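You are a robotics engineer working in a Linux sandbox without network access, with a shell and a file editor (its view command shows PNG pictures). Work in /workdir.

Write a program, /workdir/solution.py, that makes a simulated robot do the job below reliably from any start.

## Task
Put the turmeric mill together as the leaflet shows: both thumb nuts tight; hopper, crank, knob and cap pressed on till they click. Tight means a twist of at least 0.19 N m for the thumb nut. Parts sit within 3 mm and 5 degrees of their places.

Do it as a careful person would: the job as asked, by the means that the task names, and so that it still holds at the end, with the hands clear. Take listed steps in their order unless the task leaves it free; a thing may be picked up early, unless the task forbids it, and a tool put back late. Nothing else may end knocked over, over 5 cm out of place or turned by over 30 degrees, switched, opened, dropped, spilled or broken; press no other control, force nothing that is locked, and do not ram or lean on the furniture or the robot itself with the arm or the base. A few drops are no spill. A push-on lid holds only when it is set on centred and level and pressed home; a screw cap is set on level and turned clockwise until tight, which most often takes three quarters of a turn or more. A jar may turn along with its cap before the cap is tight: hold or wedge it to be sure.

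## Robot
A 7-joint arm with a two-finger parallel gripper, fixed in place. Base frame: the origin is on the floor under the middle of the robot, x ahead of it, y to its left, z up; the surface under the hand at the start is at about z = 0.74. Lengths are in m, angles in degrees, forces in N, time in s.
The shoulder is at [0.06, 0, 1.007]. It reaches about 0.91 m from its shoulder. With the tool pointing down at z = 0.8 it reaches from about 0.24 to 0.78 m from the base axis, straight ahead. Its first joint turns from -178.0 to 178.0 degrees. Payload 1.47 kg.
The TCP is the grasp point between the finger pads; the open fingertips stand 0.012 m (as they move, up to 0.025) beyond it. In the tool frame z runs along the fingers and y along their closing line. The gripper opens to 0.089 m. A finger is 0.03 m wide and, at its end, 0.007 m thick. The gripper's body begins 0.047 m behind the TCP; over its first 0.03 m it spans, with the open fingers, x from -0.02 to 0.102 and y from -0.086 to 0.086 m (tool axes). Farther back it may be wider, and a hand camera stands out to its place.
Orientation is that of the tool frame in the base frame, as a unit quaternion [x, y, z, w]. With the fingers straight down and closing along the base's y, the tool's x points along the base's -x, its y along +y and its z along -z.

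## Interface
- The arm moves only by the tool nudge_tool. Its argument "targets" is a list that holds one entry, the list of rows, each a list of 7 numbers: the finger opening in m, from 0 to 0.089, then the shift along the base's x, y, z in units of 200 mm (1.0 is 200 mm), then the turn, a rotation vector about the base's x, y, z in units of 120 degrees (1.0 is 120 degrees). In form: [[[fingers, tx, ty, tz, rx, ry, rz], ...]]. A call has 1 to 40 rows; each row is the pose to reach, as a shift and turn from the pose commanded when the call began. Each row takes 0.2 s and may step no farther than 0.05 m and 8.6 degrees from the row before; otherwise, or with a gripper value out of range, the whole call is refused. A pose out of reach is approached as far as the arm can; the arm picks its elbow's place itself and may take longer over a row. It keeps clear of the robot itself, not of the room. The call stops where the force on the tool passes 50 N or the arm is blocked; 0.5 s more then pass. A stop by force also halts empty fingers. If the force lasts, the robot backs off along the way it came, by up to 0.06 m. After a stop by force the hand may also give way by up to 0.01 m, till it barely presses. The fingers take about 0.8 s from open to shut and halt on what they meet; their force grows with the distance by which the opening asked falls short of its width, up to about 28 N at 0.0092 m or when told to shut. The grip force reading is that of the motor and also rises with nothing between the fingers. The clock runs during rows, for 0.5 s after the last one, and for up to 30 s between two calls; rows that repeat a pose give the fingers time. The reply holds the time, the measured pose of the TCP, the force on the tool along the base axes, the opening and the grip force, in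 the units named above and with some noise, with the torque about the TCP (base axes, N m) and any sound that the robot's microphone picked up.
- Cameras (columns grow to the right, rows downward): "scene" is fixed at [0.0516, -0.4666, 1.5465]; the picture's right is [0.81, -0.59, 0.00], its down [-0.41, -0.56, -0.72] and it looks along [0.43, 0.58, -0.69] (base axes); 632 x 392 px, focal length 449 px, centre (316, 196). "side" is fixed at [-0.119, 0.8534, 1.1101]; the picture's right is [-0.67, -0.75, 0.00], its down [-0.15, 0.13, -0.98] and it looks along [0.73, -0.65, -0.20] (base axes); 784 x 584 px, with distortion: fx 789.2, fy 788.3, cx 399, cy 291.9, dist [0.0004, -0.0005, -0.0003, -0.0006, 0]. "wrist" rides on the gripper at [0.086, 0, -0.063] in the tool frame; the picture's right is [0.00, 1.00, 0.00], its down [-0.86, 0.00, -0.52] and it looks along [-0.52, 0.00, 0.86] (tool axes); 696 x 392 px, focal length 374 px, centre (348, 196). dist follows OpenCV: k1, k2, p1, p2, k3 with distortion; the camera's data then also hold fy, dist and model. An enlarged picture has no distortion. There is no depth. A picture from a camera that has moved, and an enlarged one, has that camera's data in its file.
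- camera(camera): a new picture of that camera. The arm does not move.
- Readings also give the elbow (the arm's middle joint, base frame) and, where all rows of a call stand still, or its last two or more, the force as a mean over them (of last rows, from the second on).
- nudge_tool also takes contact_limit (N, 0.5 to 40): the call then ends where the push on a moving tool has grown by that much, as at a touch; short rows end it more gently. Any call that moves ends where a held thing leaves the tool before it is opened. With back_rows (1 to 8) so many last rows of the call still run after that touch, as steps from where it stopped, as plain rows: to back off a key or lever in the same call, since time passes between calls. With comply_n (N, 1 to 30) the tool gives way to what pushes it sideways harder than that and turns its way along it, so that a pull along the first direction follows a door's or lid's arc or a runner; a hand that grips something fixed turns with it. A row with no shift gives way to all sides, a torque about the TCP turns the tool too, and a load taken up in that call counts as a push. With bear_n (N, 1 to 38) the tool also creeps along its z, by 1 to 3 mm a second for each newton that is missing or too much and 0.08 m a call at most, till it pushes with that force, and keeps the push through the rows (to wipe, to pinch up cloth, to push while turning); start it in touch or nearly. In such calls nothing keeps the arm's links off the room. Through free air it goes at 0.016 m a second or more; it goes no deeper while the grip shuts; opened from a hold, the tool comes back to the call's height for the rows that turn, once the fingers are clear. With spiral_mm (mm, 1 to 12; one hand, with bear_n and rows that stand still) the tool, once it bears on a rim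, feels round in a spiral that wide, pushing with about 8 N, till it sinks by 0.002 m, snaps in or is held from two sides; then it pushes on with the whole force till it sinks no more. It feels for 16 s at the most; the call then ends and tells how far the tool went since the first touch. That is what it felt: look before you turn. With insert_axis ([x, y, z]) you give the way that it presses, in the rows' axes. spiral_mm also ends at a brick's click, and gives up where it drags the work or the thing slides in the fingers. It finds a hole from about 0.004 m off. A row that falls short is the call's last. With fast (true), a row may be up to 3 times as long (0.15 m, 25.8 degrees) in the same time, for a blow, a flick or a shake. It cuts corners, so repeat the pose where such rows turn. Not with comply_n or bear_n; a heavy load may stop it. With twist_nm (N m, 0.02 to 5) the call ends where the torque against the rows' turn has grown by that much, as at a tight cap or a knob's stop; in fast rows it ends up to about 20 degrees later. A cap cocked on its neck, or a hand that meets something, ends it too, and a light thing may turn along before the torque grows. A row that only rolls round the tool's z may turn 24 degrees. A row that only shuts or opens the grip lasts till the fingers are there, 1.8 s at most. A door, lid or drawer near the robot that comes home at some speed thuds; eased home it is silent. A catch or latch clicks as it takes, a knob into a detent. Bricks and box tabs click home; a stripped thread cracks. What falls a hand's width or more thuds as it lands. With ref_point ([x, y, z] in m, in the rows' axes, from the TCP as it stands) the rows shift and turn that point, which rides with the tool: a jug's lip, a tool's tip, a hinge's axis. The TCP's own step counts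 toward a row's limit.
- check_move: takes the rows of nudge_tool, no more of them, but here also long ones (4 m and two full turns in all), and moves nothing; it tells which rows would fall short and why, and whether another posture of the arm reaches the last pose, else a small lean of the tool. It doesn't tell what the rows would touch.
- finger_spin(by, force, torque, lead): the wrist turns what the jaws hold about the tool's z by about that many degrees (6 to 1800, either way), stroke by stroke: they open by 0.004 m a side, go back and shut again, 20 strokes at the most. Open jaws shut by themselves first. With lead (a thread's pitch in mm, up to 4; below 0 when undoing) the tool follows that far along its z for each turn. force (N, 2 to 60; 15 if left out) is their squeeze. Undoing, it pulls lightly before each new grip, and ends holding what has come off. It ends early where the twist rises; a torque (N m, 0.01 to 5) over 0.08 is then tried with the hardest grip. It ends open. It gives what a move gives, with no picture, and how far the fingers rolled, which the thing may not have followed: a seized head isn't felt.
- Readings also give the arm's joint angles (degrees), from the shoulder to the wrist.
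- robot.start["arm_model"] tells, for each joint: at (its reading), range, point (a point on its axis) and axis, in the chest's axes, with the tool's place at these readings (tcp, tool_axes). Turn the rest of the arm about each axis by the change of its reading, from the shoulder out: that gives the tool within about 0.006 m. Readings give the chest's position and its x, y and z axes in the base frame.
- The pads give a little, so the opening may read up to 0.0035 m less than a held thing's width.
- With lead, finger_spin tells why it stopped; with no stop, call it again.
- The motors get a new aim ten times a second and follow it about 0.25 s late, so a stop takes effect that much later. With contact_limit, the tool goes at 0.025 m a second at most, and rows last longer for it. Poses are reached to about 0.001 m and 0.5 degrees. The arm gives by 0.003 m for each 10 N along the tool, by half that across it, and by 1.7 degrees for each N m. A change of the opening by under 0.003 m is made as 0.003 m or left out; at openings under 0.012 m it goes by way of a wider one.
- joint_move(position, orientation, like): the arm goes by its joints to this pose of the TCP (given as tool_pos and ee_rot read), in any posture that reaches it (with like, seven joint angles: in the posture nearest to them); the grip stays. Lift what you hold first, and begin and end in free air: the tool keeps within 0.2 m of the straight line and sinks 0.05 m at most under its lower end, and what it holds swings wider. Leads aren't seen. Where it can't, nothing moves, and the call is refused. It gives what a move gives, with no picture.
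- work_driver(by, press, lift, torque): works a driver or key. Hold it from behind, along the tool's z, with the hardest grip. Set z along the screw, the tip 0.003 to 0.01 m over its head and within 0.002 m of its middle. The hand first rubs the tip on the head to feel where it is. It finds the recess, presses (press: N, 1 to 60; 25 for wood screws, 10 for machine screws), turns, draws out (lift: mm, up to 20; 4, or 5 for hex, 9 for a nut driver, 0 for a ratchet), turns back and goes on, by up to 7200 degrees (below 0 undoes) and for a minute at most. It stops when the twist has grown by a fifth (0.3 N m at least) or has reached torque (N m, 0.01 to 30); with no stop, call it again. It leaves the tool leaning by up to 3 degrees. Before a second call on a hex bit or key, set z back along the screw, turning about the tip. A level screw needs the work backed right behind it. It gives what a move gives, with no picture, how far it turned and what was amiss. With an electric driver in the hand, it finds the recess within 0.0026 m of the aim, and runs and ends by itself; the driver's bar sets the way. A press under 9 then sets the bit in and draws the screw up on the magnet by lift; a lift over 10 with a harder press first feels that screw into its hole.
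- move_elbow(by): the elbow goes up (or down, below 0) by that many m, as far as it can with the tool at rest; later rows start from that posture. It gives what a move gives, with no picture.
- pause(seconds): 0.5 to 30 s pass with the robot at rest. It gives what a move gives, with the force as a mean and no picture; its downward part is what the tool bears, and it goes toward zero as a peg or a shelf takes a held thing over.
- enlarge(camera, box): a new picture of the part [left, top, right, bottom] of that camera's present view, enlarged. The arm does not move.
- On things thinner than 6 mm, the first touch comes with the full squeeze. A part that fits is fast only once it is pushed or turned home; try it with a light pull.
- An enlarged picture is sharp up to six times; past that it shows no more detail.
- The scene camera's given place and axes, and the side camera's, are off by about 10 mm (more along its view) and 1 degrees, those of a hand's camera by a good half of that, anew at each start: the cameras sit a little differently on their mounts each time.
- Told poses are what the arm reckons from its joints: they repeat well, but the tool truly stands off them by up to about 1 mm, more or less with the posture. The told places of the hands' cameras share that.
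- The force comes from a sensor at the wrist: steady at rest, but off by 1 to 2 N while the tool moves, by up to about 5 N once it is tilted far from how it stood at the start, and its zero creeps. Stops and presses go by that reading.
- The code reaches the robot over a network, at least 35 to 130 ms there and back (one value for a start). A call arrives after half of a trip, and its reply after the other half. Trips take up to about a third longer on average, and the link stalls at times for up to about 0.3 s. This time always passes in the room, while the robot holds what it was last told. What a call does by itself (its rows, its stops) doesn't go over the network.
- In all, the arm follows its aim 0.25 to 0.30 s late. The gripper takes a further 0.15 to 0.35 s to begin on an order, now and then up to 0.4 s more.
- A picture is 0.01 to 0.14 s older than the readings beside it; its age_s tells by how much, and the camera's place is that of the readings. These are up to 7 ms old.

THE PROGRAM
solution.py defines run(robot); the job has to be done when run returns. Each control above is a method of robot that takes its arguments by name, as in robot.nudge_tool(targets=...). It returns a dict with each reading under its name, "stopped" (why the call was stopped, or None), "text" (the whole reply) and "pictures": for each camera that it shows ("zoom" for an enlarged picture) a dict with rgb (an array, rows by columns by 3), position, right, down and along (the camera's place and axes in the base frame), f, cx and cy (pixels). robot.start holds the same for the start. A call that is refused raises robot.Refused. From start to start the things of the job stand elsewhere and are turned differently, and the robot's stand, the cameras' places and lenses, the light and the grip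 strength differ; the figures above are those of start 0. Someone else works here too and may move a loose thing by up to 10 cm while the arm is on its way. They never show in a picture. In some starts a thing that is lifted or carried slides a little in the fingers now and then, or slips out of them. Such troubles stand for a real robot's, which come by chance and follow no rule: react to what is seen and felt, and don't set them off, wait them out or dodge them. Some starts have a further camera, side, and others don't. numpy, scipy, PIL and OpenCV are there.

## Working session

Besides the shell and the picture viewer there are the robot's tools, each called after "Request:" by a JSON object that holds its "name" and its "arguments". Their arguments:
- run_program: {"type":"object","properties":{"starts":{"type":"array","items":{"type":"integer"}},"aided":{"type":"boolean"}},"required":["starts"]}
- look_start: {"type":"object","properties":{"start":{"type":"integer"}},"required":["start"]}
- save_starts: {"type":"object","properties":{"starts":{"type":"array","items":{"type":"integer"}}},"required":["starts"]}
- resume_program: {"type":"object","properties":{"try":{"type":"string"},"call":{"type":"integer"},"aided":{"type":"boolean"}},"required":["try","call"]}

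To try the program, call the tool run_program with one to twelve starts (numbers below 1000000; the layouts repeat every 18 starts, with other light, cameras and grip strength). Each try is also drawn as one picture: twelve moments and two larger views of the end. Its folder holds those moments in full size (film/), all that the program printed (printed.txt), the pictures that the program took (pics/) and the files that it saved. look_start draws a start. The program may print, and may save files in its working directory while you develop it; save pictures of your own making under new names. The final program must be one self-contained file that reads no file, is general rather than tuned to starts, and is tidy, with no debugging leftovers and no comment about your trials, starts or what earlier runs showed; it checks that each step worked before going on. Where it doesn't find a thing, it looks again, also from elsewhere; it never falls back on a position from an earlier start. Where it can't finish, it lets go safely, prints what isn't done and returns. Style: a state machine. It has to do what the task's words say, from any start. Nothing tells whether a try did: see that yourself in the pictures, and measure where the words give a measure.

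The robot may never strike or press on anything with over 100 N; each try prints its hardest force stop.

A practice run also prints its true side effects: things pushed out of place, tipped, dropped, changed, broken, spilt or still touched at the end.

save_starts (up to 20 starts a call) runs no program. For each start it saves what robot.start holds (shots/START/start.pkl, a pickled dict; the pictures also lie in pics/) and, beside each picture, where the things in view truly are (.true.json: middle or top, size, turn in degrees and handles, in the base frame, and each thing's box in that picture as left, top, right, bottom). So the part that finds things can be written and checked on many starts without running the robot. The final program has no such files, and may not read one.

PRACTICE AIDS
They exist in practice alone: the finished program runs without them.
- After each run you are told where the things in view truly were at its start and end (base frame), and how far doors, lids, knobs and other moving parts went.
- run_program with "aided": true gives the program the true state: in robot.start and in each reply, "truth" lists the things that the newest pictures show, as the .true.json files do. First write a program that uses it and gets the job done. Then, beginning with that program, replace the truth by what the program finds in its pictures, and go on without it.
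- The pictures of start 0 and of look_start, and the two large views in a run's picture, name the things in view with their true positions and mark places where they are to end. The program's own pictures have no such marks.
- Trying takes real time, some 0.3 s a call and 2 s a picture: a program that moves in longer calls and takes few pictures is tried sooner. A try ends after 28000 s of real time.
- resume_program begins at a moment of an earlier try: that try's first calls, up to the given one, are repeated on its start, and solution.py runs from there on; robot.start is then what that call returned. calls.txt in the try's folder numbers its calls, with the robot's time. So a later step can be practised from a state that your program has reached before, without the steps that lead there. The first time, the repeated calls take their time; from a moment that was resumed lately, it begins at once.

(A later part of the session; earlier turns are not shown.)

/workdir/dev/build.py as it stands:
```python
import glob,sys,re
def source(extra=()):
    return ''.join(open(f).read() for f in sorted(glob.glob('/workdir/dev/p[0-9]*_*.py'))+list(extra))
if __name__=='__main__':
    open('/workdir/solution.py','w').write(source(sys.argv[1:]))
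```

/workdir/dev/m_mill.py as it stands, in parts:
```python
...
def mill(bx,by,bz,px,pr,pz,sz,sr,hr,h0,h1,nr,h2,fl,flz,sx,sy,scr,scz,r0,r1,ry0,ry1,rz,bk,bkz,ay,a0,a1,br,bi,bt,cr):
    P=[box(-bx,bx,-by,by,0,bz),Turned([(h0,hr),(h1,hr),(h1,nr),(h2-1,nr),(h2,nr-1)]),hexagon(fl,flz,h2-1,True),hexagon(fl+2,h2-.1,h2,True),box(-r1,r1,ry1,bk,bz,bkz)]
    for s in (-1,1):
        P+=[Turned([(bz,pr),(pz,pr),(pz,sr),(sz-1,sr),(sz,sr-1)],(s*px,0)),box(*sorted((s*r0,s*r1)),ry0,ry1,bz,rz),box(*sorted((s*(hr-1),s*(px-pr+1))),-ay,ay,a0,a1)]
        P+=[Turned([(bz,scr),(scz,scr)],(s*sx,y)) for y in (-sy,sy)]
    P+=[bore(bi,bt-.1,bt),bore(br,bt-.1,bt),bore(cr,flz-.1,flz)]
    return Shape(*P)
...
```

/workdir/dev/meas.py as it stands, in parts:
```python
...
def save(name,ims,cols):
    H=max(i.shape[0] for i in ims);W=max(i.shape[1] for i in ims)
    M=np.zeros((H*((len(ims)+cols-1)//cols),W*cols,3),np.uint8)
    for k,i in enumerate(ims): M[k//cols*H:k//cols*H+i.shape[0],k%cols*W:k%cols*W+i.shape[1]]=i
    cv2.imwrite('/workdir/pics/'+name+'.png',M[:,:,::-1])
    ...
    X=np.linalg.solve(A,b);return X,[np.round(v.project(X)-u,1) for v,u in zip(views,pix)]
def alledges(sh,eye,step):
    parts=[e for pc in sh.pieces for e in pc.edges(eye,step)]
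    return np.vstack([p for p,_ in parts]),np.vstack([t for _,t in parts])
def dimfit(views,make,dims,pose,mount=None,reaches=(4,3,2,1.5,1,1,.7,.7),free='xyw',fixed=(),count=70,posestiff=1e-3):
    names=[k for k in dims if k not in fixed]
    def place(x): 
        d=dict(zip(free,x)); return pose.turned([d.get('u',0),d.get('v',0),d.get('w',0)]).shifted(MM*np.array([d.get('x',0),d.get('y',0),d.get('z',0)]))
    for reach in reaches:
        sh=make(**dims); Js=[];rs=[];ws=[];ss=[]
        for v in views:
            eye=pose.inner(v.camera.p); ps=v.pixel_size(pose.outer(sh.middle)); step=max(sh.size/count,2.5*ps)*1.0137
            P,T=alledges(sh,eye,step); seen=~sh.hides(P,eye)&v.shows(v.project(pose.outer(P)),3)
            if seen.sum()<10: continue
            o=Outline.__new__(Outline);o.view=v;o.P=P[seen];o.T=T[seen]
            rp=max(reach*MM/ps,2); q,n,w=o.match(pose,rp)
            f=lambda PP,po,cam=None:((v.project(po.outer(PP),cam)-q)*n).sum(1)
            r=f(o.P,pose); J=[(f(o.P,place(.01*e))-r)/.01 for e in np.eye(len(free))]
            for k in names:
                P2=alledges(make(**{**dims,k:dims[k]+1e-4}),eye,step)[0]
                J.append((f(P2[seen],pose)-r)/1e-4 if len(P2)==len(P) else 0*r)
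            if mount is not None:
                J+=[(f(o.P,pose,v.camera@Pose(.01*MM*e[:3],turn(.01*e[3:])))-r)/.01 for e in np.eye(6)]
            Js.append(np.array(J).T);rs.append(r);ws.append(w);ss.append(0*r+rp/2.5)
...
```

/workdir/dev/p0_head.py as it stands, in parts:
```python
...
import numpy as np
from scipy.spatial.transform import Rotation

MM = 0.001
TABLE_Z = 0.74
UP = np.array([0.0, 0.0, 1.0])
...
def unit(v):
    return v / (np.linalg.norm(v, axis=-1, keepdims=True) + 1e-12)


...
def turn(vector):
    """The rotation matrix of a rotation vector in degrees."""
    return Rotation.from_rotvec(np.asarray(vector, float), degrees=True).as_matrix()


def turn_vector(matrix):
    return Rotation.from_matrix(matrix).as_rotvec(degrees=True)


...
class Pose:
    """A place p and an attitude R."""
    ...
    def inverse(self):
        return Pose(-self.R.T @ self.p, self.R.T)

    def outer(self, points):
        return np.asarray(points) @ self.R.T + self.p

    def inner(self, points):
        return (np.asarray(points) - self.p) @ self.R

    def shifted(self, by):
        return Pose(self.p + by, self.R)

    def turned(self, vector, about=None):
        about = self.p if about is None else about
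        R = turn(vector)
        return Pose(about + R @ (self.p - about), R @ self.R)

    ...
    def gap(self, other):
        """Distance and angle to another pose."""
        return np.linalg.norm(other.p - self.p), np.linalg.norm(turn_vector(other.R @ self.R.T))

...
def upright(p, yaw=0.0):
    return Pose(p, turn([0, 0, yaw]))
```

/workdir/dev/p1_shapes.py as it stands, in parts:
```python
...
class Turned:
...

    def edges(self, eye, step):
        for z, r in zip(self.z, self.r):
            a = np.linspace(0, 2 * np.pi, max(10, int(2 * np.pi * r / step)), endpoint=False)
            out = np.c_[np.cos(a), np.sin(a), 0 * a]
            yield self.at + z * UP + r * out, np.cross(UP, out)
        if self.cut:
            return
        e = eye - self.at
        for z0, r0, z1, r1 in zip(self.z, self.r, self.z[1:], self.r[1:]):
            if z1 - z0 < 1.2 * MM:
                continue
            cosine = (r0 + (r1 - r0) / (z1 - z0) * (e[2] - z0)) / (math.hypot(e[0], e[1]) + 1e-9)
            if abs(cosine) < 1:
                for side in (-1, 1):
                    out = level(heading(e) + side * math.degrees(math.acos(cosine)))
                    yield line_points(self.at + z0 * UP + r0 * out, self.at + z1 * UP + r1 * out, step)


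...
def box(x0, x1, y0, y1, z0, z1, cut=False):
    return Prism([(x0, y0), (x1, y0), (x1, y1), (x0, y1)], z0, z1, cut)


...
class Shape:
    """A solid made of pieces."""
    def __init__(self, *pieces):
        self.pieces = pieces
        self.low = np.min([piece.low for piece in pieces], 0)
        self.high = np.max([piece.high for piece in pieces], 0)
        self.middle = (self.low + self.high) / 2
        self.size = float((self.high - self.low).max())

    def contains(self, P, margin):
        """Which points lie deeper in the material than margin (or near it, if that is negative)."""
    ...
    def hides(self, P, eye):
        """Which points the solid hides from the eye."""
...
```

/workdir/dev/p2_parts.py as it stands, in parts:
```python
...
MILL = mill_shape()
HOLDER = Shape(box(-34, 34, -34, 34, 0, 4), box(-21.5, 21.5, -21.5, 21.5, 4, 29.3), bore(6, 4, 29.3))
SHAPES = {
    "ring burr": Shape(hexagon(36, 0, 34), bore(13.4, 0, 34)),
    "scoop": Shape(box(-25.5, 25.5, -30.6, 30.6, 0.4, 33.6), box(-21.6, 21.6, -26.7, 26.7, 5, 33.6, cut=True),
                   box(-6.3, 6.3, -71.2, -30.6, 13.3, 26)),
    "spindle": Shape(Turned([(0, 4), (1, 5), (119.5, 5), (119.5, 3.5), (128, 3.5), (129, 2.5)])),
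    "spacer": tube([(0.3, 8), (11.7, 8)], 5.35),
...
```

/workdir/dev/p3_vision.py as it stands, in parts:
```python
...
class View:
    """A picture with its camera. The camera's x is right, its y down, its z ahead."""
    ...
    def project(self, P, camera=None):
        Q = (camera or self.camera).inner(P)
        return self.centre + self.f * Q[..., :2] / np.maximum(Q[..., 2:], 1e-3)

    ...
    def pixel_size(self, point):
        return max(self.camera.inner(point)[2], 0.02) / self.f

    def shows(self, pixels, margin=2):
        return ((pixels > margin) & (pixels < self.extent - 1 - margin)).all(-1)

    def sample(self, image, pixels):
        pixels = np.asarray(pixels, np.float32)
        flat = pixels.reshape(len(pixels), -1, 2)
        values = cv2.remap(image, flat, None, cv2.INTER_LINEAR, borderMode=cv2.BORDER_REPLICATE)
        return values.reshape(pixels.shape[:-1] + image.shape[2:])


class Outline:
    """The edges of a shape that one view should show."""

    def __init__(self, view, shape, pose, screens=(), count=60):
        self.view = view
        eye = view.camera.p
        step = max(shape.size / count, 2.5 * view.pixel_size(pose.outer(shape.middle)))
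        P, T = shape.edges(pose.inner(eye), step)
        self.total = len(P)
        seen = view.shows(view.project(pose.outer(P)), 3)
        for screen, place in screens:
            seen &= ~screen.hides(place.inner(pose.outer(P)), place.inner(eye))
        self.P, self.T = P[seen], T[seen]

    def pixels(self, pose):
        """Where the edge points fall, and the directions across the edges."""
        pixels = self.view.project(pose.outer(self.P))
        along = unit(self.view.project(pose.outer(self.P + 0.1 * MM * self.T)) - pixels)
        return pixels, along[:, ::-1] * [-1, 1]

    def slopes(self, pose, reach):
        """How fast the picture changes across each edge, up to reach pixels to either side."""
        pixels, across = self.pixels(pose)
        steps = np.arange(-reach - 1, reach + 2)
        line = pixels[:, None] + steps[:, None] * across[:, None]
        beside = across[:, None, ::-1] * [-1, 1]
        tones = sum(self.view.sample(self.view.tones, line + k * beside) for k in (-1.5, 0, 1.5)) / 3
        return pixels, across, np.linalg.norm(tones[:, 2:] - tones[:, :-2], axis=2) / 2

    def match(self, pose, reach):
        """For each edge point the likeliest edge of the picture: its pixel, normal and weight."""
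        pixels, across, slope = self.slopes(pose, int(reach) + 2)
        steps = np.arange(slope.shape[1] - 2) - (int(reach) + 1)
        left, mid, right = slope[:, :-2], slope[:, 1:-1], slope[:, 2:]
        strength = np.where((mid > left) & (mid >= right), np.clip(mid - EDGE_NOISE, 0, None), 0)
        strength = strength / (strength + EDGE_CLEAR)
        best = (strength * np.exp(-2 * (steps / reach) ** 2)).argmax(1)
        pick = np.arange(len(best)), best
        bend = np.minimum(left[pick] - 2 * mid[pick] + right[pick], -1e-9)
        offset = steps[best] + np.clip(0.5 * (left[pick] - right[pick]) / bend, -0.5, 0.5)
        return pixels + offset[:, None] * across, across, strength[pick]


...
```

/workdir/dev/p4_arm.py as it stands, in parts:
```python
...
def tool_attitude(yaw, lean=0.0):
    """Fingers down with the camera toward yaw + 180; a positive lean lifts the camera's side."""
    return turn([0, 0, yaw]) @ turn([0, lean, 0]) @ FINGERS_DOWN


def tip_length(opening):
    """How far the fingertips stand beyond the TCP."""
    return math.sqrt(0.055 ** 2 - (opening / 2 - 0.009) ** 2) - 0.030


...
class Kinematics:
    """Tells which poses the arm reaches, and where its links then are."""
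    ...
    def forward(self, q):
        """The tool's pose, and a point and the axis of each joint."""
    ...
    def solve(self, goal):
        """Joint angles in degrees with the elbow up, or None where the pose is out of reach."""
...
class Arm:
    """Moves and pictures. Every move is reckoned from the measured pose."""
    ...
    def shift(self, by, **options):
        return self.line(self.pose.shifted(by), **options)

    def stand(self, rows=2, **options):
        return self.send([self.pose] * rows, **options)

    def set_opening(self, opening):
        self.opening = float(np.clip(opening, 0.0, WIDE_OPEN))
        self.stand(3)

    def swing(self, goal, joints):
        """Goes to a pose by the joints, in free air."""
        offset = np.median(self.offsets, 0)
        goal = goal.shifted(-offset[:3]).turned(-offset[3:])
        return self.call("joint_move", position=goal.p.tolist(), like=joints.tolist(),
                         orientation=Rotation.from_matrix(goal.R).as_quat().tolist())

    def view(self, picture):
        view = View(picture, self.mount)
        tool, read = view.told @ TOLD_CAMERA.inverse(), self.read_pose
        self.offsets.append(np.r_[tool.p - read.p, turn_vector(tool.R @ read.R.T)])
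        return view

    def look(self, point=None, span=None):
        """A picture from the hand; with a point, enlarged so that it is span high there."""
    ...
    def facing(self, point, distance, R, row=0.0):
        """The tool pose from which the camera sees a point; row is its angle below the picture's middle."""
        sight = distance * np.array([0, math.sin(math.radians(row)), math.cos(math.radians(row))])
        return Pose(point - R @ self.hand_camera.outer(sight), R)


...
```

```bash
cd /workdir && python3 - <<'E'
import json,glob,numpy as np
mins=[]
for s in range(18):
    T={}
    for f in glob.glob(f'shots/{s}/pics/*.true.json'):
        d=json.load(open(f))
        for t in (d if isinstance(d,list) else d['things']): T[(t['name'],tuple(t['centre']))]=t
    L=list(T.values())
    best=[]
    for i,a in enumerate(L):
        for b in L[:i]:
            d=np.hypot(*(np.array(a['centre'][:2])-b['centre'][:2]))-np.hypot(*a['size'][:2])/2*(1 if a['size'][0]!=a['size'][1] else .707)-np.hypot(*b['size'][:2])/2*(1 if b['size'][0]!=b['size'][1] else .707)
            best.append((round(d*1000),a['name'][-6:],b['name'][-6:]))
    print(s,len(L),sorted(best)[:2],[ (t['name'][-5:],t['size']) for t in L if t['name'] in('brass hopper','mill spindle')])
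E
cat runs/010_start0/calls.txt | head -5; python3 -c "
import pickle
d=pickle.load(open('/workdir/shots/0/start.pkl','rb')); print(d.keys()); print(d['text'][:600])"
```

```text
0 15 [(42, 'bridge', ' auger'), (48, 'k knob', ' auger')] [('indle', [0.01, 0.01, 0.129]), ('opper', [0.074, 0.074, 0.044])]
1 15 [(23, 'le cap', 'mb nut'), (24, ' crank', 'hopper')] [('indle', [0.01, 0.01, 0.129]), ('opper', [0.074, 0.074, 0.044])]
2 15 [(25, 'd bush', ' auger'), (37, 's ring', 'bridge')] [('indle', [0.01, 0.01, 0.129]), ('opper', [0.074, 0.074, 0.044])]
3 15 [(18, 's ring', 'bridge'), (24, 'le cap', ' crank')] [('indle', [0.01, 0.01, 0.129]), ('opper', [0.074, 0.074, 0.044])]
4 15 [(14, 'k knob', ' crank'), (28, 'g burr', ' scoop')] [('indle', [0.01, 0.01, 0.129]), ('opper', [0.074, 0.074, 0.044])]
5 15 [(7, ' crank', 'mb nut'), (31, 'mb nut', 'spacer')] [('indle', [0.01, 0.01, 0.129]), ('opper', [0.074, 0.074, 0.044])]
6 15 [(19, ' crank', 'd bush'), (30, 'bridge', ' scoop')] [('indle', [0.01, 0.01, 0.129]), ('opper', [0.074, 0.074, 0.044])]
7 16 [(-39, 'holder', 'pindle'), (34, 'mb nut', 's ring')] [('indle', [0.01, 0.01, 0.129]), ('opper', [0.074, 0.074, 0.044])]
8 16 [(-39, 'holder', 'pindle'), (12, ' crank', 'e burr')] [('indle', [0.01, 0.01, 0.129]), ('opper', [0.074, 0.074, 0.044])]
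9 16 [(26, 'mb nut', 'bridge'), (36, 'spacer', ' scoop')] [('indle', [0.01, 0.01, 0.129]), ('opper', [0.074, 0.074, 0.044])]
10 16 [(-39, 'holder', 'pindle'), (49, 'holder', 'e burr')] [('indle', [0.01, 0.01, 0.129]), ('opper', [0.074, 0.074, 0.044])]
11 15 [(6, ' crank', 'mb nut'), (7, ' crank', 'd bush')] [('indle', [0.01, 0.01, 0.129]), ('opper', [0.074, 0.074, 0.044])]
12 15 [(32, ' auger', ' scoop'), (38, 'le cap', ' crank')] [('indle', [0.01, 0.01, 0.129]), ('opper', [0.074, 0.074, 0.044])]
13 15 [(34, ' crank', 'mb nut'), (38, 'mb nut', 'hopper')] [('indle', [0.01, 0.01, 0.129]), ('opper', [0.074, 0.074, 0.044])]
14 15 [(35, 'k knob', ' crank'), (40, 'spacer', ' scoop')] [('indle', [0.01, 0.01, 0.129]), ('opper', [0.074, 0.074, 0.044])]
15 15 [(18, 'd bush', 'bridge'), (33, 'e burr', 'g burr')] [('indle', [0.01, 0.01, 0.129]), ('opper', [0.074, 0.074, 0.044])]
16 15 [(33, 'mb nut', 's ring'), (44, 'hopper', 'e burr')] [('indle', [0.01, 0.01, 0.129]), ('opper', [0.074, 0.074, 0.044])]
17 16 [(-39, 'holder', 'pindle'), (16, ' crank', ' scoop')] [('indle', [0.01, 0.01, 0.129]), ('opper', [0.074, 0.074, 0.044])]
1 4.0 s joint_move
2 4.8 s nudge_tool
3 4.9 s camera
4 6.4 s joint_move
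5 7.2 s nudge_tool
dict_keys(['stopped', 'text', 'time_s', 'tool_pos', 'ee_rot', 'wrist_force', 'moment', 'grip_width', 'finger_force', 'joint angles', 'elbow', 'chest position', 'chest axes', 'pictures', 'arm_model'])
time_s: 0.0
tool_pos: [0.3109, 0.2632, 1.1538]
ee_rot: [0.001, 1.0, -0.001, 0.001]
wrist_force: [0.0, 0.0, 0.0]
moment: [0.0, 0.0, 0.0]
grip_width: 0.0888
finger_force: 0.2
joint angles: [43.5, -19.7, 2.3, 105.9, 0.6, 93.7, -134.2]
elbow: [0.0231, -0.0331, 1.301]
chest position: [-0.0001, -0.0001, 1.0068]
chest axes: [[1.0, -0.0002, 0.0], [0.0002, 1.0, 0.0], [0.0, 0.0, 1.0]]
```

```bash
cd /workdir && python3 - <<'E'
exec(open('/workdir/dev/meas.py').read())
D=pickle.load(open('runs/007_start0/out.pkl','rb'))
print({k:len(v) for k,v in D.items()})
ims=[]
for k in D:
    if k.startswith('mill') and k in('mill','millz'): continue
    im=D[k][1 if len(D[k])>1 else 0]['rgb']; h,w=im.shape[:2]; im=im[:,(w-h)//2:(w+h)//2]
    ims.append(cv2.resize((255*(im/255.)**0.7).astype(np.uint8),(260,260),interpolation=cv2.INTER_AREA))
save('m2',ims,5)
E
```

```text
{'mill': 14, 'millz': 14, 'scoop': 4, 'burr': 1, 'spindle': 2, 'tip': 2, 'holder': 2, 'spacer': 1, 'cone': 4, 'auger': 4, 'bridge': 3, 'bush': 4, 'ring': 4, 'hopper': 1, 'nut2': 4, 'crank': 4, 'knob': 4, 'cap': 2}
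```

View /workdir/pics/m2.png

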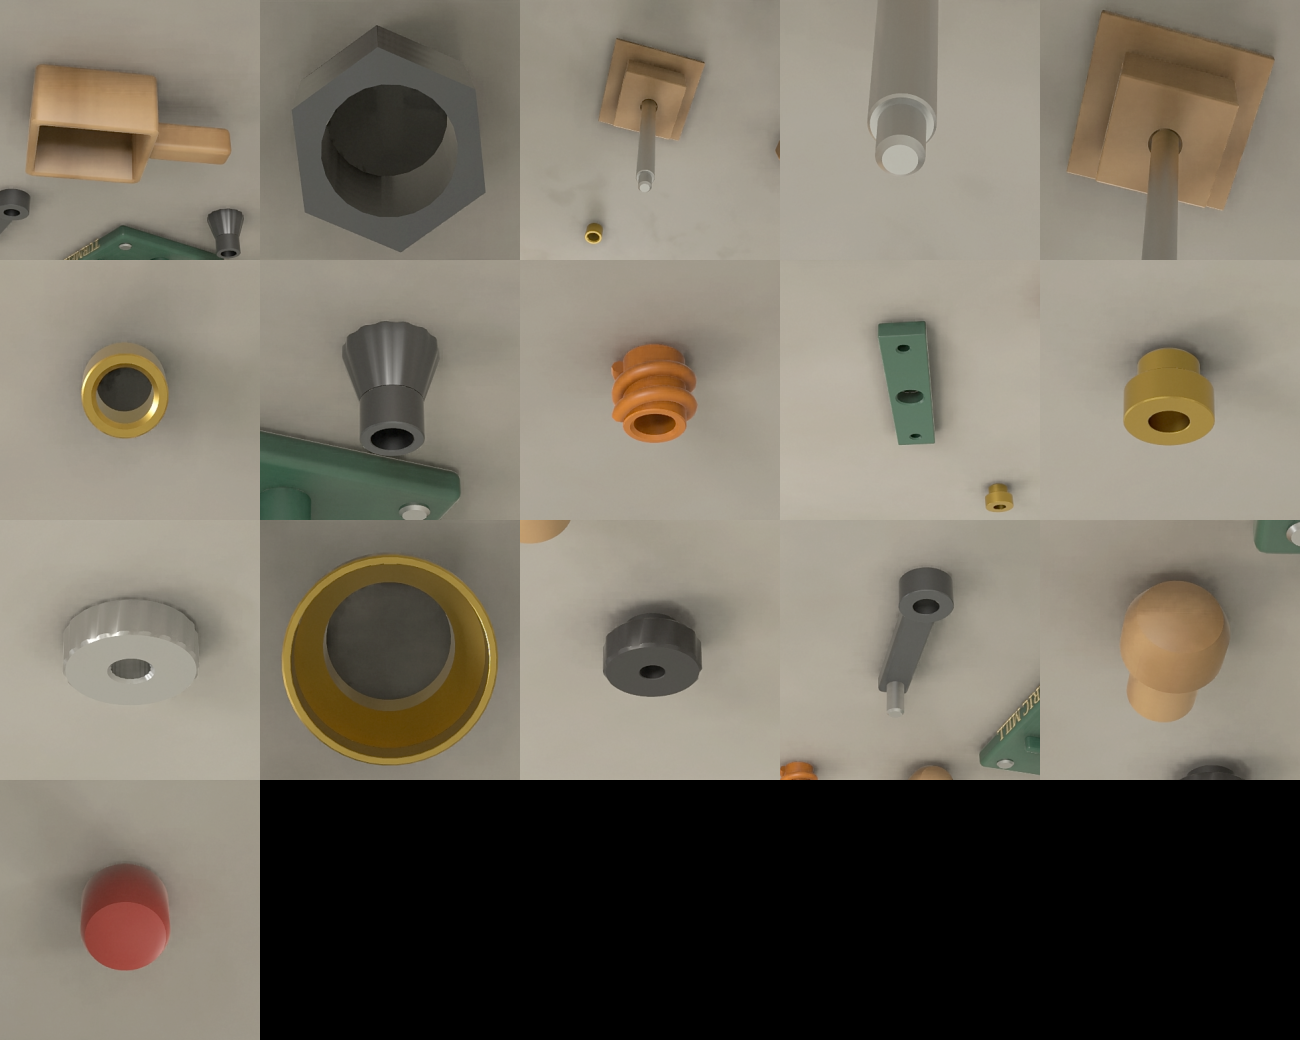

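```bash
cd /workdir && python3 - <<'E'
s=open('dev/p3_vision.py').read()
head=s[:s.index('class Outline:')]
open('dev/p3_vision.py','w').write(head+'''class Outline:
    """The edges of a shape that one view should show."""

    NOISE = 0.012
    CLEAR = 0.03

    def __init__(self, view, shape, pose, screens=(), count=60):
        self.view = view
        eye = view.camera.p
        self.pixel = view.pixel_size(pose.outer(shape.middle))
        P, T = shape.edges(pose.inner(eye), max(shape.size / count, 2.5 * self.pixel))
        self.total = len(P)
        seen = view.shows(view.project(pose.outer(P)), 3)
        for screen, place in screens:
            seen &= ~screen.hides(place.inner(pose.outer(P)), place.inner(eye))
        self.P, self.T = P[seen], T[seen]

    def pixels(self, pose):
        """Where the edge points fall, and the directions across the edges."""
        pixels = self.view.project(pose.outer(self.P))
        along = unit(self.view.project(pose.outer(self.P + 0.1 * MM * self.T)) - pixels)
        return pixels, along[:, ::-1] * [-1, 1]

    def match(self, pose, reach):
        """The likeliest edge within reach pixels of each point: its offset, normal and strength."""
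        pixels, across = self.pixels(pose)
        span = int(reach) + 1
        line = pixels[:, None] + np.arange(-span - 2, span + 3)[:, None] * across[:, None]
        beside = across[:, None, ::-1] * [-1, 1]
        tones = sum(self.view.sample(self.view.tones, line + k * beside) for k in (-1.5, 0, 1.5)) / 3
        slope = np.linalg.norm(tones[:, 2:] - tones[:, :-2], axis=2) / 2
        steps = np.arange(-span, span + 1)
        left, mid, right = slope[:, :-2], slope[:, 1:-1], slope[:, 2:]
        strength = np.where((mid > left) & (mid >= right), np.clip(mid - self.NOISE, 0, None), 0)
        strength = strength / (strength + self.CLEAR)
        best = (strength * np.exp(-2 * (steps / reach) ** 2)).argmax(1)
        pick = np.arange(len(best)), best
        bend = np.minimum(left[pick] - 2 * mid[pick] + right[pick], -1e-9)
        return steps[best] + np.clip(0.5 * (left[pick] - right[pick]) / bend, -0.5, 0.5), across, strength[pick]

    def equations(self, pose, pivot, reach):
        """How far (mm) each point is from its edge, and how shifting and turning the shape or the camera acts on that."""
        reach = max(reach * MM / self.pixel, 2.0)
        offset, across, strength = self.match(pose, reach)
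        X, camera = pose.outer(self.P), self.view.camera
        Q = camera.inner(X)
        pull = np.c_[across, -(across * Q[:, :2]).sum(1) / Q[:, 2]]
        push = pull @ camera.R.T
        degree = math.radians(1) / MM
        J = np.c_[push, np.cross(X - pivot, push) * degree, -pull, -np.cross(Q, pull) * degree]
        size = Q[:, 2] / self.view.f / MM
        return J, offset * size, strength / (0.4 + size) ** 2, reach * size / 2.5

    def support(self, pose):
        """For each point, how plainly the picture has an edge there (0 to 1)."""
        reach = max(0.7 * MM / self.pixel, 2.0)
        offset, _, strength = self.match(pose, reach)
        return np.minimum(1.5 * strength, 1) * np.exp(-3 * (offset / reach) ** 2)


def fit(views, shape, pose, slack, reaches=(3, 2, 1.2, 0.7, 0.5), screens=(), pivot=None, axes=None, mount=None):
    """Draws a shape onto the edges in the views. Returns its pose and the share of its edges that is seen.

    slack tells how far it may be off: three shifts (mm) and three turns (degrees) along the axes.
    A given mount is the camera's, and is put right as well.
    """
    pivot = shape.middle if pivot is None else pivot
    axes = np.eye(3) if axes is None else axes
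    slack = np.r_[slack, (10, 10, 10, 1, 1, 1) if mount else np.zeros(6)]
    ways = np.kron(np.diag([1, 1, 0, 0]), axes) + np.kron(np.diag([0, 0, 1, 1]), np.eye(3))
    ways = (ways * slack)[:, slack > 0]
    gone = np.zeros(ways.shape[1])
    drawn_at = None
    for reach in reaches:
        if drawn_at is None or mount or np.any(np.array(pose.gap(drawn_at)) > (0.8 * MM, 2)):
            outlines = [Outline(view, shape, pose, screens) for view in views]
            outlines, drawn_at = [outline for outline in outlines if len(outline.P) > 5], pose
        if not outlines:
            return pose, 0.0
        rows = [outline.equations(pose, pose.outer(pivot), reach) for outline in outlines]
        J, miss, weight, scale = (np.concatenate(column) for column in zip(*rows))
        J, x = J @ ways, np.zeros(len(gone))
        for _ in range(5):
            w = weight / (1 + ((J @ x - miss) / scale) ** 2) ** 2
            x = np.linalg.solve(J.T @ (w[:, None] * J) + np.eye(len(x)), J.T @ (w * miss) - gone)
        gone += x
        step = ways @ x
        pose = pose.turned(step[3:6], pose.outer(pivot)).shifted(step[:3] * MM)
        if mount:
            mount.p, mount.R = mount.outer(step[6:9] * MM), mount.R @ turn(step[9:])
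    return pose, float(np.concatenate([outline.support(pose) for outline in outlines]).mean())

''')
s=open('dev/p1_shapes.py').read()
s=s.replace('''    def edges(self, eye, step):
        for z, r in zip(self.z, self.r):
            a = np.linspace(0, 2 * np.pi, max(10, int(2 * np.pi * r / step)), endpoint=False)
            out = np.c_[np.cos(a), np.sin(a), 0 * a]
            yield self.at + z * UP + r * out, np.cross(UP, out)
''','''    def ring(self, z, r, step):
        a = np.linspace(0, 2 * np.pi, max(10, int(2 * np.pi * r / step)), endpoint=False)
        out = np.c_[np.cos(a), np.sin(a), 0 * a]
        return self.at + z * UP + r * out, np.cross(UP, out)

    def hull(self, step):
        between = np.arange(self.z[0] + 2 * step, self.z[-1] - step, 2 * step)
        rings = [*zip(self.z, self.r), *zip(between, np.interp(between, self.z, self.r))]
        return np.vstack([self.ring(z, r, step)[0] for z, r in rings])

    def edges(self, eye, step):
        for z, r in zip(self.z, self.r):
            yield self.ring(z, r, step)
''')
s=s.replace('''    def edges(self, eye, step):
        for a, b in zip(self.corners, np.roll(self.corners, -1, 0)):''','''    def hull(self, step):
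        return np.vstack([points for points, _ in self.edges(None, step)])

    def edges(self, eye, step):
        for a, b in zip(self.corners, np.roll(self.corners, -1, 0)):''')
s=s.replace('''        self.size = float((self.high - self.low).max())
''','''        self.size = float((self.high - self.low).max())
        self.hull = np.vstack([piece.hull(4 * MM) for piece in pieces if not piece.cut])
''')
open('dev/p1_shapes.py','w').write(s)
s=open('dev/meas.py').read()
s=s[:s.index('def alledges')]+'''def alledges(sh,eye,step):
    parts=[e for pc in sh.pieces for e in pc.edges(eye,step)]
    return np.vstack([p for p,_ in parts]),np.vstack([t for _,t in parts])
'''+s[s.index('def dimfit'):].replace("q,n,w=o.match(pose,rp)","o.pixel=ps; of,n,w=o.match(pose,rp); q=o.pixels(pose)[0]+of[:,None]*n")
s+='''
def truth(start):
    import json,glob
    T={}
    for f in glob.glob(f'/workdir/shots/{start%18}/pics/*.true.json'):
        d=json.load(open(f))
        for t in (d if isinstance(d,list) else d['things']): T[(t['name'],tuple(t['centre']))]=t
    return list(T.values())
'''
open('dev/meas.py','w').write(s)
E
cat > /tmp/t1.py <<'E'
exec(open('/workdir/dev/meas.py').read())
import time
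D=pickle.load(open('/workdir/runs/007_start0/out.pkl','rb'))
D2=pickle.load(open('/workdir/runs/008_start0/out.pkl','rb'))
m=Pose(np.array([0,0,7.])*MM,turn([-.5,.5,0]))
V=[View(p,m) for p in D2['mill'][::3]+D['mill'][::4]]
t=time.time()
p,s=fit(V,MILL,upright([0.619,0.124,0.74],-90),(20,20,2,0,0,10),(5,4,3,2,2,1.5,1,.7,.5),mount=m)
print(p.p,p.yaw,s,m.p/MM,turn_vector(m.R),time.time()-t,len(V),len(MILL.hull))
for k,n,xy,yaw in [('cone','cone burr',(0.622,0.242),0),('auger','auger',(.483,.004),0),('bridge','bridge',(.388,-.062),84),('bush','bush',(.431,-.23),0),('ring','fineness ring',(.58,-.215),0),('nut2','thumb nut',(.569,-.069),0)]:
  for d in D[k]:
    t=time.time();q,s=fit([View(d,m)],SHAPES[n],upright([*xy,p.p[2]],yaw),(5,5,0,0,0,5 if k=='bridge' else 0)); print(n,(q.p/MM).round(1),round(q.yaw,1),round(s,2),round(time.time()-t,3))
E
python3 /tmp/t1.py
```

```text
[0.61885276 0.1241564  0.74083446] -90.02886964564986 0.6648134392621651 [ 0.28693152 -0.92265445  9.09544096] [-0.60608633  0.74397019  0.32093523] 2.162647247314453 8 1507
cone burr [623.  241.8 740.8] 0.0 0.86 0.018
cone burr [622.2 242.7 740.8] 0.0 0.85 0.015
cone burr [623.  241.9 740.8] 0.0 0.87 0.019
cone burr [623.2 241.9 740.8] 0.0 0.86 0.018
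auger [483.7   3.3 740.8] 0.0 0.68 0.025
auger [484.1   4.6 740.8] 0.0 0.66 0.02
auger [484.    3.4 740.8] 0.0 0.67 0.024
auger [484.3   3.2 740.8] 0.0 0.76 0.023
bridge [388.8 -63.1 740.8] 83.7 0.73 0.011
bridge [388.8 -61.5 740.8] 83.7 0.78 0.011
bridge [389.4 -63.3 740.8] 83.4 0.56 0.012
bush [ 432.5 -230.8  740.8] 0.0 0.93 0.019
bush [ 433.  -229.2  740.8] 0.0 0.8 0.019
bush [ 432.3 -230.6  740.8] 0.0 0.94 0.019
bush [ 432.4 -231.   740.8] 0.0 0.87 0.02
fineness ring [ 580.9 -216.3  740.8] 0.0 0.69 0.019
fineness ring [ 581.1 -214.7  740.8] 0.0 0.67 0.016
fineness ring [ 580.9 -216.2  740.8] 0.0 0.68 0.019
fineness ring [ 580.8 -216.5  740.8] 0.0 0.7 0.02
thumb nut [570.1 -69.3 740.8] 0.0 0.72 0.019
thumb nut [569.9 -68.8 740.8] 0.0 0.62 0.016
thumb nut [570.  -68.9 740.8] 0.0 0.74 0.017
thumb nut [570.2 -69.7 740.8] 0.0 0.62 0.017
```

```bash
cd /workdir && cat > dev/p5_plan.py <<'E'

# ---------------------------------------------------------------- planning moves and grips

def hand_boxes(opening):
    """The hand as boxes in the tool's frame, for its half with positive y: low corner, high corner."""
    tip, gap = tip_length(opening) / MM, opening / 2 / MM
    return MM * np.array([[-15, gap, tip - 8, 15, gap + 7, tip],
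                          [-15, gap, tip - 38, 15, gap + 13, tip - 8],
                          [-15, 14, -50, 15, gap + 42, tip - 38],
                          [-20, -50, -77, 20, 50, tip - 72],
                          [-38, -55, -150, 38, 55, -72],
                          [-56, -30, -130, 0, 30, -78],
                          [20, -16, -120, 102, 16, -47]])


def finger_shape(opening):
    x0, y0, _, x1, y1, _ = hand_boxes(opening)[1] / MM
    tip = tip_length(opening) / MM
    return Shape(box(x0, x1, y0 - 0.5, y1, -50, tip), box(x0, x1, -y1, 0.5 - y0, -50, tip))


def lowest(boxes, tool):
    """The height of each box's lowest corner."""
    middle, half = (boxes[:, :3] + boxes[:, 3:]) / 2, (boxes[:, 3:] - boxes[:, :3]) / 2
    up = tool.R[2]
    return tool.p[2] + middle @ [up[0], -abs(up[1]), up[2]] - half @ np.abs(up)


def room(boxes, tool, points):
    """The least distance between the hand and the points."""
    Q = tool.inner(points)
    Q = Q[(np.abs(Q) < [0.16, 0.14, 0.2]).all(1)]
    Q[:, 1] = np.abs(Q[:, 1])
    outside = np.maximum(boxes[:, None, :3] - Q, Q - boxes[:, None, 3:])
    return (np.linalg.norm(np.maximum(outside, 0), axis=2) + np.minimum(outside.max(2), 0)).min(initial=0.05)


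class Planner:
    """Finds postures and ways that keep the arm clear of given points."""

    LINK_RADIUS = 0.055

    def __init__(self, arm):
        self.arm, self.kinematics = arm, arm.kinematics

    def link_room(self, joints, points):
        links = self.kinematics.links(joints)
        gap = cdist(links, points[::3]).min(initial=1.0)
        return min(gap, links[:, 2].min() - TABLE_Z) - self.LINK_RADIUS

    def posture(self, tool, boxes, points, margin):
        """Joint angles for a pose in which all stays clear, or None."""
        if lowest(boxes[2:], tool).min() < TABLE_Z + 6 * MM or room(boxes, tool, points) < margin:
            return None
        joints = self.kinematics.solve(tool)
        return joints if joints is not None and self.link_room(joints, points) > 0.01 else None

    def raised(self, tool, height):
        """The pose that much higher, drawn in toward the shoulder as far as reach asks, and its joints."""
        inward = unit((self.kinematics.shoulder - tool.p) * [1, 1, 0])
        for drawn in (0, 0.02, 0.04, 0.07, 0.1):
            pose = tool.shifted(height * UP + drawn * inward)
            joints = self.kinematics.solve(pose)
            if joints is not None:
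                return pose, joints
        return None, None

    def swing_room(self, start, end, boxes, points):
        count = 2 + int(np.abs((end - start) * [1, 1, 1, 1, 0.5, 0.5, 0.25]).max() / 1.5)
        least = 1.0
        for joints in np.linspace(start, end, count):
            tool = self.kinematics.forward(np.radians(joints))[0]
            least = min(least, room(boxes, tool, points), lowest(boxes, tool).min() - TABLE_Z,
                        self.link_room(joints, points))
        return least

    def travel(self, goal, boxes, points):
        """Takes the tool to a pose: up as far as needed, across by the joints, and down."""
        arm = self.arm
        here = arm.pose
        ways = []
        for height in min(here.p[2], goal.p[2]) + np.arange(0, 0.34, 0.03):
            up, up_joints = self.raised(here, height - here.p[2]) if height > here.p[2] else (here, arm.joints)
            over, over_joints = self.raised(goal, max(height - goal.p[2], 0))
            if up is not None and over is not None:
                ways.append((self.swing_room(up_joints, over_joints, boxes, points), len(ways), up, over, over_joints))
                if ways[-1][0] > 0.03:
                    break
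        if not ways or max(ways)[0] < 0.008:
            raise Setback("no clear way for the arm")
        _, _, up, over, over_joints = max(ways)
        stopped = (up is not here and arm.line(up, rest=0)) or arm.swing(over, over_joints) or arm.line(goal)
        if stopped:
            raise Setback(f"the arm was stopped on its way ({stopped})")


class Setback(Exception):
    """A step that did not go as planned."""


def grip_pose(point, spin, lean, dip, width, up=UP):
    """The tool's pose in a part's frame: jaws about the point, their lowest corner dip under it."""
    R = tool_attitude(spin, lean)
    slope = np.dot(R[:, 0], up)
    aside = np.clip(15 * slope, -10, 10) * MM
    depth = (dip - (15 * MM - abs(aside)) * abs(slope)) / -np.dot(R[:, 2], up)
    return Pose(point + R @ [aside, 0, depth - tip_length(width)], R)

E
sed -i 's/^from scipy.spatial.transform import Rotation/from scipy.spatial.distance import cdist\nfrom scipy.spatial.transform import Rotation/' dev/p0_head.py
cat > dev/x_lib.py <<'E'

import pickle
LOG=[]
def log(*a):
    s=' '.join(str(np.round(x,2)) if isinstance(x,(np.ndarray,float)) else str(x) for x in a); open('log.txt','a').write(s+'\n')
def dump(v): return dict(rgb=v.rgb,position=v.told.p,right=v.told.R[:,0],down=v.told.R[:,1],along=v.told.R[:,2],f=v.f,cx=v.centre[0]+.5,cy=v.centre[1]+.5)
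NS=[0]
def snap(name,view,items=()):
    im=(255*(view.rgb/255.)**0.75).astype(np.uint8)
    for sh,pose,*scr in items:
        o=Outline(view,sh,pose,scr[0] if scr else ())
        for u in o.pixels(pose)[0]: cv2.circle(im,(int(round(u[0]*16)),int(round(u[1]*16))),10,(255,0,255),-1,cv2.LINE_AA,4)
    NS[0]+=1; cv2.imwrite(f's{NS[0]:03d}_{name.replace(" ","_")}.jpg',im[:,:,::-1])
E
cat > dev/x_e1.py <<'E'

START0={'scoop':(0.491,0.313,116),'ring burr':(.75,.221,54),'spindle':(.64,.37,0),'spacer':(.593,.512,0),'cone burr':(.622,.242,0),'auger':(.483,.004,0),'bridge':(.388,-.062,84),
 'bush':(.431,-.23,0),'fineness ring':(.58,-.215,0),'hopper':(.799,.068,0),'thumb nut':(.707,.135,0),'thumb nut2':(.569,-.069,0),'crank':(.496,.154,-82),'knob':(.553,.019,-95),'cap':(.714,-.131,0)}
class X:
    def __init__(s,robot,done=()):
        global START
        try: robot.start['arm_model']; st=robot.start
        except KeyError: st=None
        if st is None or 'pictures' not in st or 'wrist' not in st['pictures']:
            log('resume keys',list(robot.start))
        s.robot=robot; s.arm=Arm(robot); s.arm.mount.p=np.array([.3,-1.0,9.1])*MM; s.arm.mount.R=turn([-.62,.74,.3]); s.pl=Planner(s.arm)
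        s.mill=upright([0.6189,0.1242,0.7405],-90)
        s.P={}
        for n,(x,y,w) in START0.items():
            p=upright([x,y,0.7405],w)
            if n=='scoop': p=p@Pose([0,.02,0])
            if n=='crank': p=p@Pose([-.0315,0,0])
            if n=='spindle': s.holder=upright([x,y,.74],-66); p=p.shifted([0,0,.004])
            if n=='knob': p=Pose([x,y,.7535],turn([0,0,w])@turn([0,90,0]))@Pose([0,0,-.019])
            s.P[n]=p
        for n in done: s.P[n]=s.mill@SEAT[n]
    def sh(s,n): return SHAPES[n.rstrip('2')]
    def pts(s,but=None):
        return np.vstack([s.mill.outer(MILL.hull),s.holder.outer(HOLDER.hull)]+[p.outer(s.sh(n).hull) for n,p in s.P.items() if n!=but])
    def say(s,tag):
        r=s.arm.reading; log(tag,'t',r['time_s'],'mill',s.mill.inner(s.arm.pose.p)/MM,'F',np.array(r['wrist_force']),'M',np.array(r['moment']),'w',r['grip_width'],r['finger_force'],'|',r['stopped'],'|',{k:v for k,v in r.items() if k not in BASE},[l for l in r['text'].split('\n') if not any(l.startswith(b) for b in BASE)])
    def pick(s,n,grip,width):
        arm=s.arm; sh=s.sh(n); arm.set_opening(min(width+.02,.089))
        tool=s.P[n]@grip; up=UP*(s.P[n].outer(sh.hull)[:,2].max()-lowest(hand_boxes(arm.opening),tool).min()+.03)
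        s.pl.travel(tool.shifted(up),hand_boxes(arm.opening),s.pts())
        v=arm.look(s.P[n].outer(sh.middle),sh.size*1.3+.02)
        scr=[(finger_shape(arm.width),arm.pose)]
        p,sc=fit([v],sh,s.P[n],(5,5,0,0,0,5 if n in('scoop','ring burr','bridge','crank','knob') else 0),screens=scr); log(n,'found',(p.p-s.P[n].p)/MM,p.yaw,sc); snap(n+'_hover',v,[(sh,p,scr)])
        s.P[n]=p; tool=p@grip
        arm.line(tool.shifted(up*.8),rest=0); arm.line(tool,contact_limit=8,step=.01); s.say('down')
        arm.set_opening(max(width-.012,0)); s.say('shut')
        s.held=arm.pose.inverse()@p; s.held.p[1]-=(s.held.outer(grip.outer([0,0,0])*[1,1,0]*0))[1] if n not in('scoop','crank') else 0
        s.inhand(n); arm.shift(UP*.05); s.say('lifted'); s.inhand(n)
    def inhand(s,n):
        arm=s.arm; sh=s.sh(n); p=arm.pose@s.held
        v=arm.look(p.outer(sh.middle),sh.size*1.3+.01); scr=[(finger_shape(arm.width),arm.pose)]
        q,sc=fit([v],sh,p,(2,2,2,2,2,2),screens=scr); h=arm.pose.inverse()@q
        q2,sc2=fit([v],sh,p,(2,2,0,0,0,2 if n in('scoop','ring burr','bridge','crank') else 0),screens=scr); h2=arm.pose.inverse()@q2
        log(n,'inhand',(h.p-s.held.p)/MM,turn_vector(h.R@s.held.R.T),sc,'| flat',(h2.p-s.held.p)/MM,turn_vector(h2.R@s.held.R.T),sc2); snap(n+'_hand',v,[(sh,q2,scr)]); s.held=h2
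    def load(s,n):
        Q=s.held.outer(s.sh(n).hull); Q[:,1]=abs(Q[:,1]); return np.vstack([hand_boxes(s.arm.width),np.r_[Q.min(0)*[1,0,1],Q.max(0)]])
    def carry(s,n,pose): s.pl.travel(pose@s.held.inverse(),s.load(n),s.pts(n))
BASE=['stopped','text','time_s','tool_pos','ee_rot','wrist_force','moment','grip_width','finger_force','joint angles','elbow','chest position','chest axes','pictures','truth','joints allow']
def at(x,y,z): return Pose(np.array([x,y,z])*MM)
SEAT={'ring burr':at(0,0,62),'scoop':at(0,0,10),'spindle':at(0,0,56),'spacer':at(0,0,66.5),'cone burr':at(0,0,78.5),'auger':at(0,0,105.5),'hopper':at(0,0,80),'bridge':at(0,0,134),'bush':at(0,0,135),
 'thumb nut':at(-50,0,144),'thumb nut2':at(50,0,144),'fineness ring':at(0,0,153),'crank':at(0,0,164),'cap':at(0,0,176),'knob':at(66,0,172)}
def run(robot):
    s=X(robot); arm=s.arm
    n='ring burr'
    for spin in range(90,450,60):
        g=grip_pose(np.array([0,0,.029]),spin,0,.007,.036); q=arm.kinematics.solve((s.P[n]@g).shifted(UP*.04)); log(spin,q)
        if q is not None and abs(q[6])<60: grip=g; break
    s.pick(n,grip,.036)
    seat=s.mill@SEAT[n]@upright([0,0,0],30-spin)
    s.carry(n,seat.shifted(UP*.04)); s.say('hover'); s.inhand(n)
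    v=arm.look(s.mill.outer([0,0,.088]),.08); scr=[(finger_shape(arm.width),arm.pose),(s.sh(n),arm.pose@s.held)]
    m,sc=fit([v],MILL,s.mill,(2,2,0,0,0,0),screens=scr); log('mill',(m.p-s.mill.p)/MM,sc); snap('mill',v,[(MILL,m,scr)])
    seat=seat.shifted(m.p-s.mill.p)
    arm.line(seat.shifted(UP*.03)@s.held.inverse()); s.say('above')
    arm.line(seat.shifted(UP*.005)@s.held.inverse(),contact_limit=6,step=.01); s.say('in')
    if arm.reading['stopped']:
        arm.stand(3,bear_n=12,spiral_mm=4); s.say('spiral')
        arm.line(seat.shifted(UP*.005)@s.held.inverse(),contact_limit=6,step=.01); s.say('in')
    arm.set_opening(.046); s.say('open'); arm.shift(UP*.03); snap('after',arm.look(),[(s.sh(n),seat)]); s.P[n]=seat
    n='scoop'
    for w in (0,180):
        g=grip_pose(np.array([0,-.054,.020]),-90,20,.006,.0126)
    log(arm.kinematics.solve(s.P[n]@g),arm.kinematics.solve(s.mill@SEAT[n]@g))
    arm.set_opening(.089)
    goal=arm.facing(s.P[n].p,.3,tool_attitude(-150,10)); s.pl.travel(goal,hand_boxes(.089),s.pts()); snap('scoop',arm.look(),[(s.sh(n),s.P[n])])
    goal=arm.facing(s.P['knob'].p,.3,tool_attitude(-150,10)); s.pl.travel(goal,hand_boxes(.089),s.pts()); snap('knob',arm.look(),[(s.sh(n),s.P[n]) for n in('knob','crank')])
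E
python3 dev/build.py dev/x_lib.py dev/x_e1.py && python3 -c "import solution"
```

```text
(no output)
```

Request:
{"name": "run_program", "arguments": {"starts": [0]}}

```text
start 0: the program crashed; ended at 0 s after 0 calls; force stops 0; side effects: none; picture: runs/011_start0/film.png
truly, at the start (base frame, m): catch scoop middle [0.491, 0.313, 0.757], turned 116.0 degrees; six-sided ring burr middle [0.75, 0.221, 0.757], turned 54.0 degrees; mill spindle middle [0.64, 0.37, 0.808], turned -66.0 degrees; brass spacer middle [0.593, 0.512, 0.746], turned -42.0 degrees; cone burr middle [0.622, 0.242, 0.753], turned 93.0 degrees; feed auger middle [0.483, 0.004, 0.75], turned 173.0 degrees; bearing bridge middle [0.388, -0.062, 0.745], turned 84.0 degrees; flanged bush middle [0.431, -0.23, 0.749], turned 44.0 degrees; fineness ring middle [0.58, -0.215, 0.745], turned 170.0 degrees; brass hopper middle [0.799, 0.068, 0.762], turned 54.0 degrees; thumb nut middle [0.707, 0.135, 0.747], turned -96.0 degrees; thumb nut middle [0.569, -0.069, 0.747], turned 69.0 degrees; mill crank middle [0.496, 0.154, 0.752], turned -82.0 degrees; crank knob middle [0.553, 0.019, 0.753], turned -95.0 degrees; red spindle cap middle [0.714, -0.131, 0.747], turned 6.0 degrees
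truly, at the end (base frame, m): catch scoop middle [0.491, 0.313, 0.757], turned 116.0 degrees; six-sided ring burr middle [0.75, 0.221, 0.757], turned 54.0 degrees; mill spindle middle [0.64, 0.37, 0.808], turned -66.0 degrees; brass spacer middle [0.593, 0.512, 0.746], turned -42.0 degrees; cone burr middle [0.622, 0.242, 0.753], turned 93.0 degrees; feed auger middle [0.483, 0.004, 0.75], turned 173.0 degrees; bearing bridge middle [0.388, -0.062, 0.745], turned 84.0 degrees; flanged bush middle [0.431, -0.23, 0.749], turned 44.0 degrees; fineness ring middle [0.58, -0.215, 0.745], turned 170.0 degrees; brass hopper middle [0.799, 0.068, 0.762], turned 54.0 degrees; thumb nut middle [0.707, 0.135, 0.747], turned -96.0 degrees; thumb nut middle [0.569, -0.069, 0.747], turned 69.0 degrees; mill crank middle [0.496, 0.154, 0.752], turned -82.0 degrees; crank knob middle [0.553, 0.019, 0.753], turned -95.0 degrees; red spindle cap middle [0.714, -0.131, 0.747], turned 6.0 degrees
Traceback (most recent call last):
  File "solution.py", line 774, in run
    s.pick(n,grip,.036)
             ^^^^
UnboundLocalError: cannot access local variable 'grip' where it is not associated with a value
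```

```bash
cd /workdir && cat runs/011_start0/log.txt; cat > /tmp/t2.py <<'E'
exec(open('/workdir/dev/meas.py').read())
K=Kinematics(pickle.load(open('/workdir/shots/0/start.pkl','rb')))
for z in (.75,.8,.85,.9,.95,1.0,1.05):
    for lean in (0,10,20,45):
        r=0.5
        while K.solve(Pose([r,0,z],tool_attitude(180,lean))) is not None: r+=.005
        r2=0.5
        while K.solve(Pose([r2,0,z],tool_attitude(180,lean))) is not None: r2-=.005
        print(z,lean,round(r2,3),round(r,3),end=' | ')
    print()
print(K.solve(Pose([.77,0,.76],tool_attitude(180,0))),K.points,K.tool.p)
E
python3 /tmp/t2.py
```

```text
90 None
150 None
210 None
270 None
330 None
390 None
0.75 0 0.4 0.79 | 0.75 10 0.44 0.83 | 0.75 20 0.475 0.865 | 0.75 45 0.5 0.5 | 
0.8 0 0.4 0.785 | 0.8 10 0.44 0.83 | 0.8 20 0.48 0.87 | 0.8 45 0.5 0.5 | 
0.85 0 0.385 0.78 | 0.85 10 0.435 0.825 | 0.85 20 0.475 0.865 | 0.85 45 0.5 0.5 | 
0.9 0 0.36 0.77 | 0.9 10 0.415 0.82 | 0.9 20 0.46 0.86 | 0.9 45 0.5 0.5 | 
0.95 0 0.32 0.76 | 0.95 10 0.38 0.805 | 0.95 20 0.435 0.85 | 0.95 45 0.5 0.5 | 
1.0 0 0.255 0.74 | 1.0 10 0.325 0.79 | 1.0 20 0.395 0.835 | 1.0 45 0.5 0.5 | 
1.05 0 0.055 0.72 | 1.05 10 0.1 0.77 | 1.05 20 0.31 0.82 | 1.05 45 0.5 0.5 | 
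[1.47532940e-03 6.64093577e+01 0.00000000e+00 4.76997013e+01
 5.36754400e-04 6.58946293e+01 2.25371039e-03] [[ 5.9900e-02 -1.0000e-04  1.0068e+00]
 [ 5.9900e-02 -1.0000e-04  1.0068e+00]
 [-1.1800e-02 -6.8100e-02  1.2826e+00]
 [ 2.2600e-02 -3.2600e-02  1.3003e+00]
 [ 2.5690e-01  2.0910e-01  1.4003e+00]
 [ 2.5690e-01  2.0910e-01  1.4003e+00]
 [ 3.1020e-01  2.6340e-01  1.3033e+00]] [0.3105 0.2632 1.1535]
```

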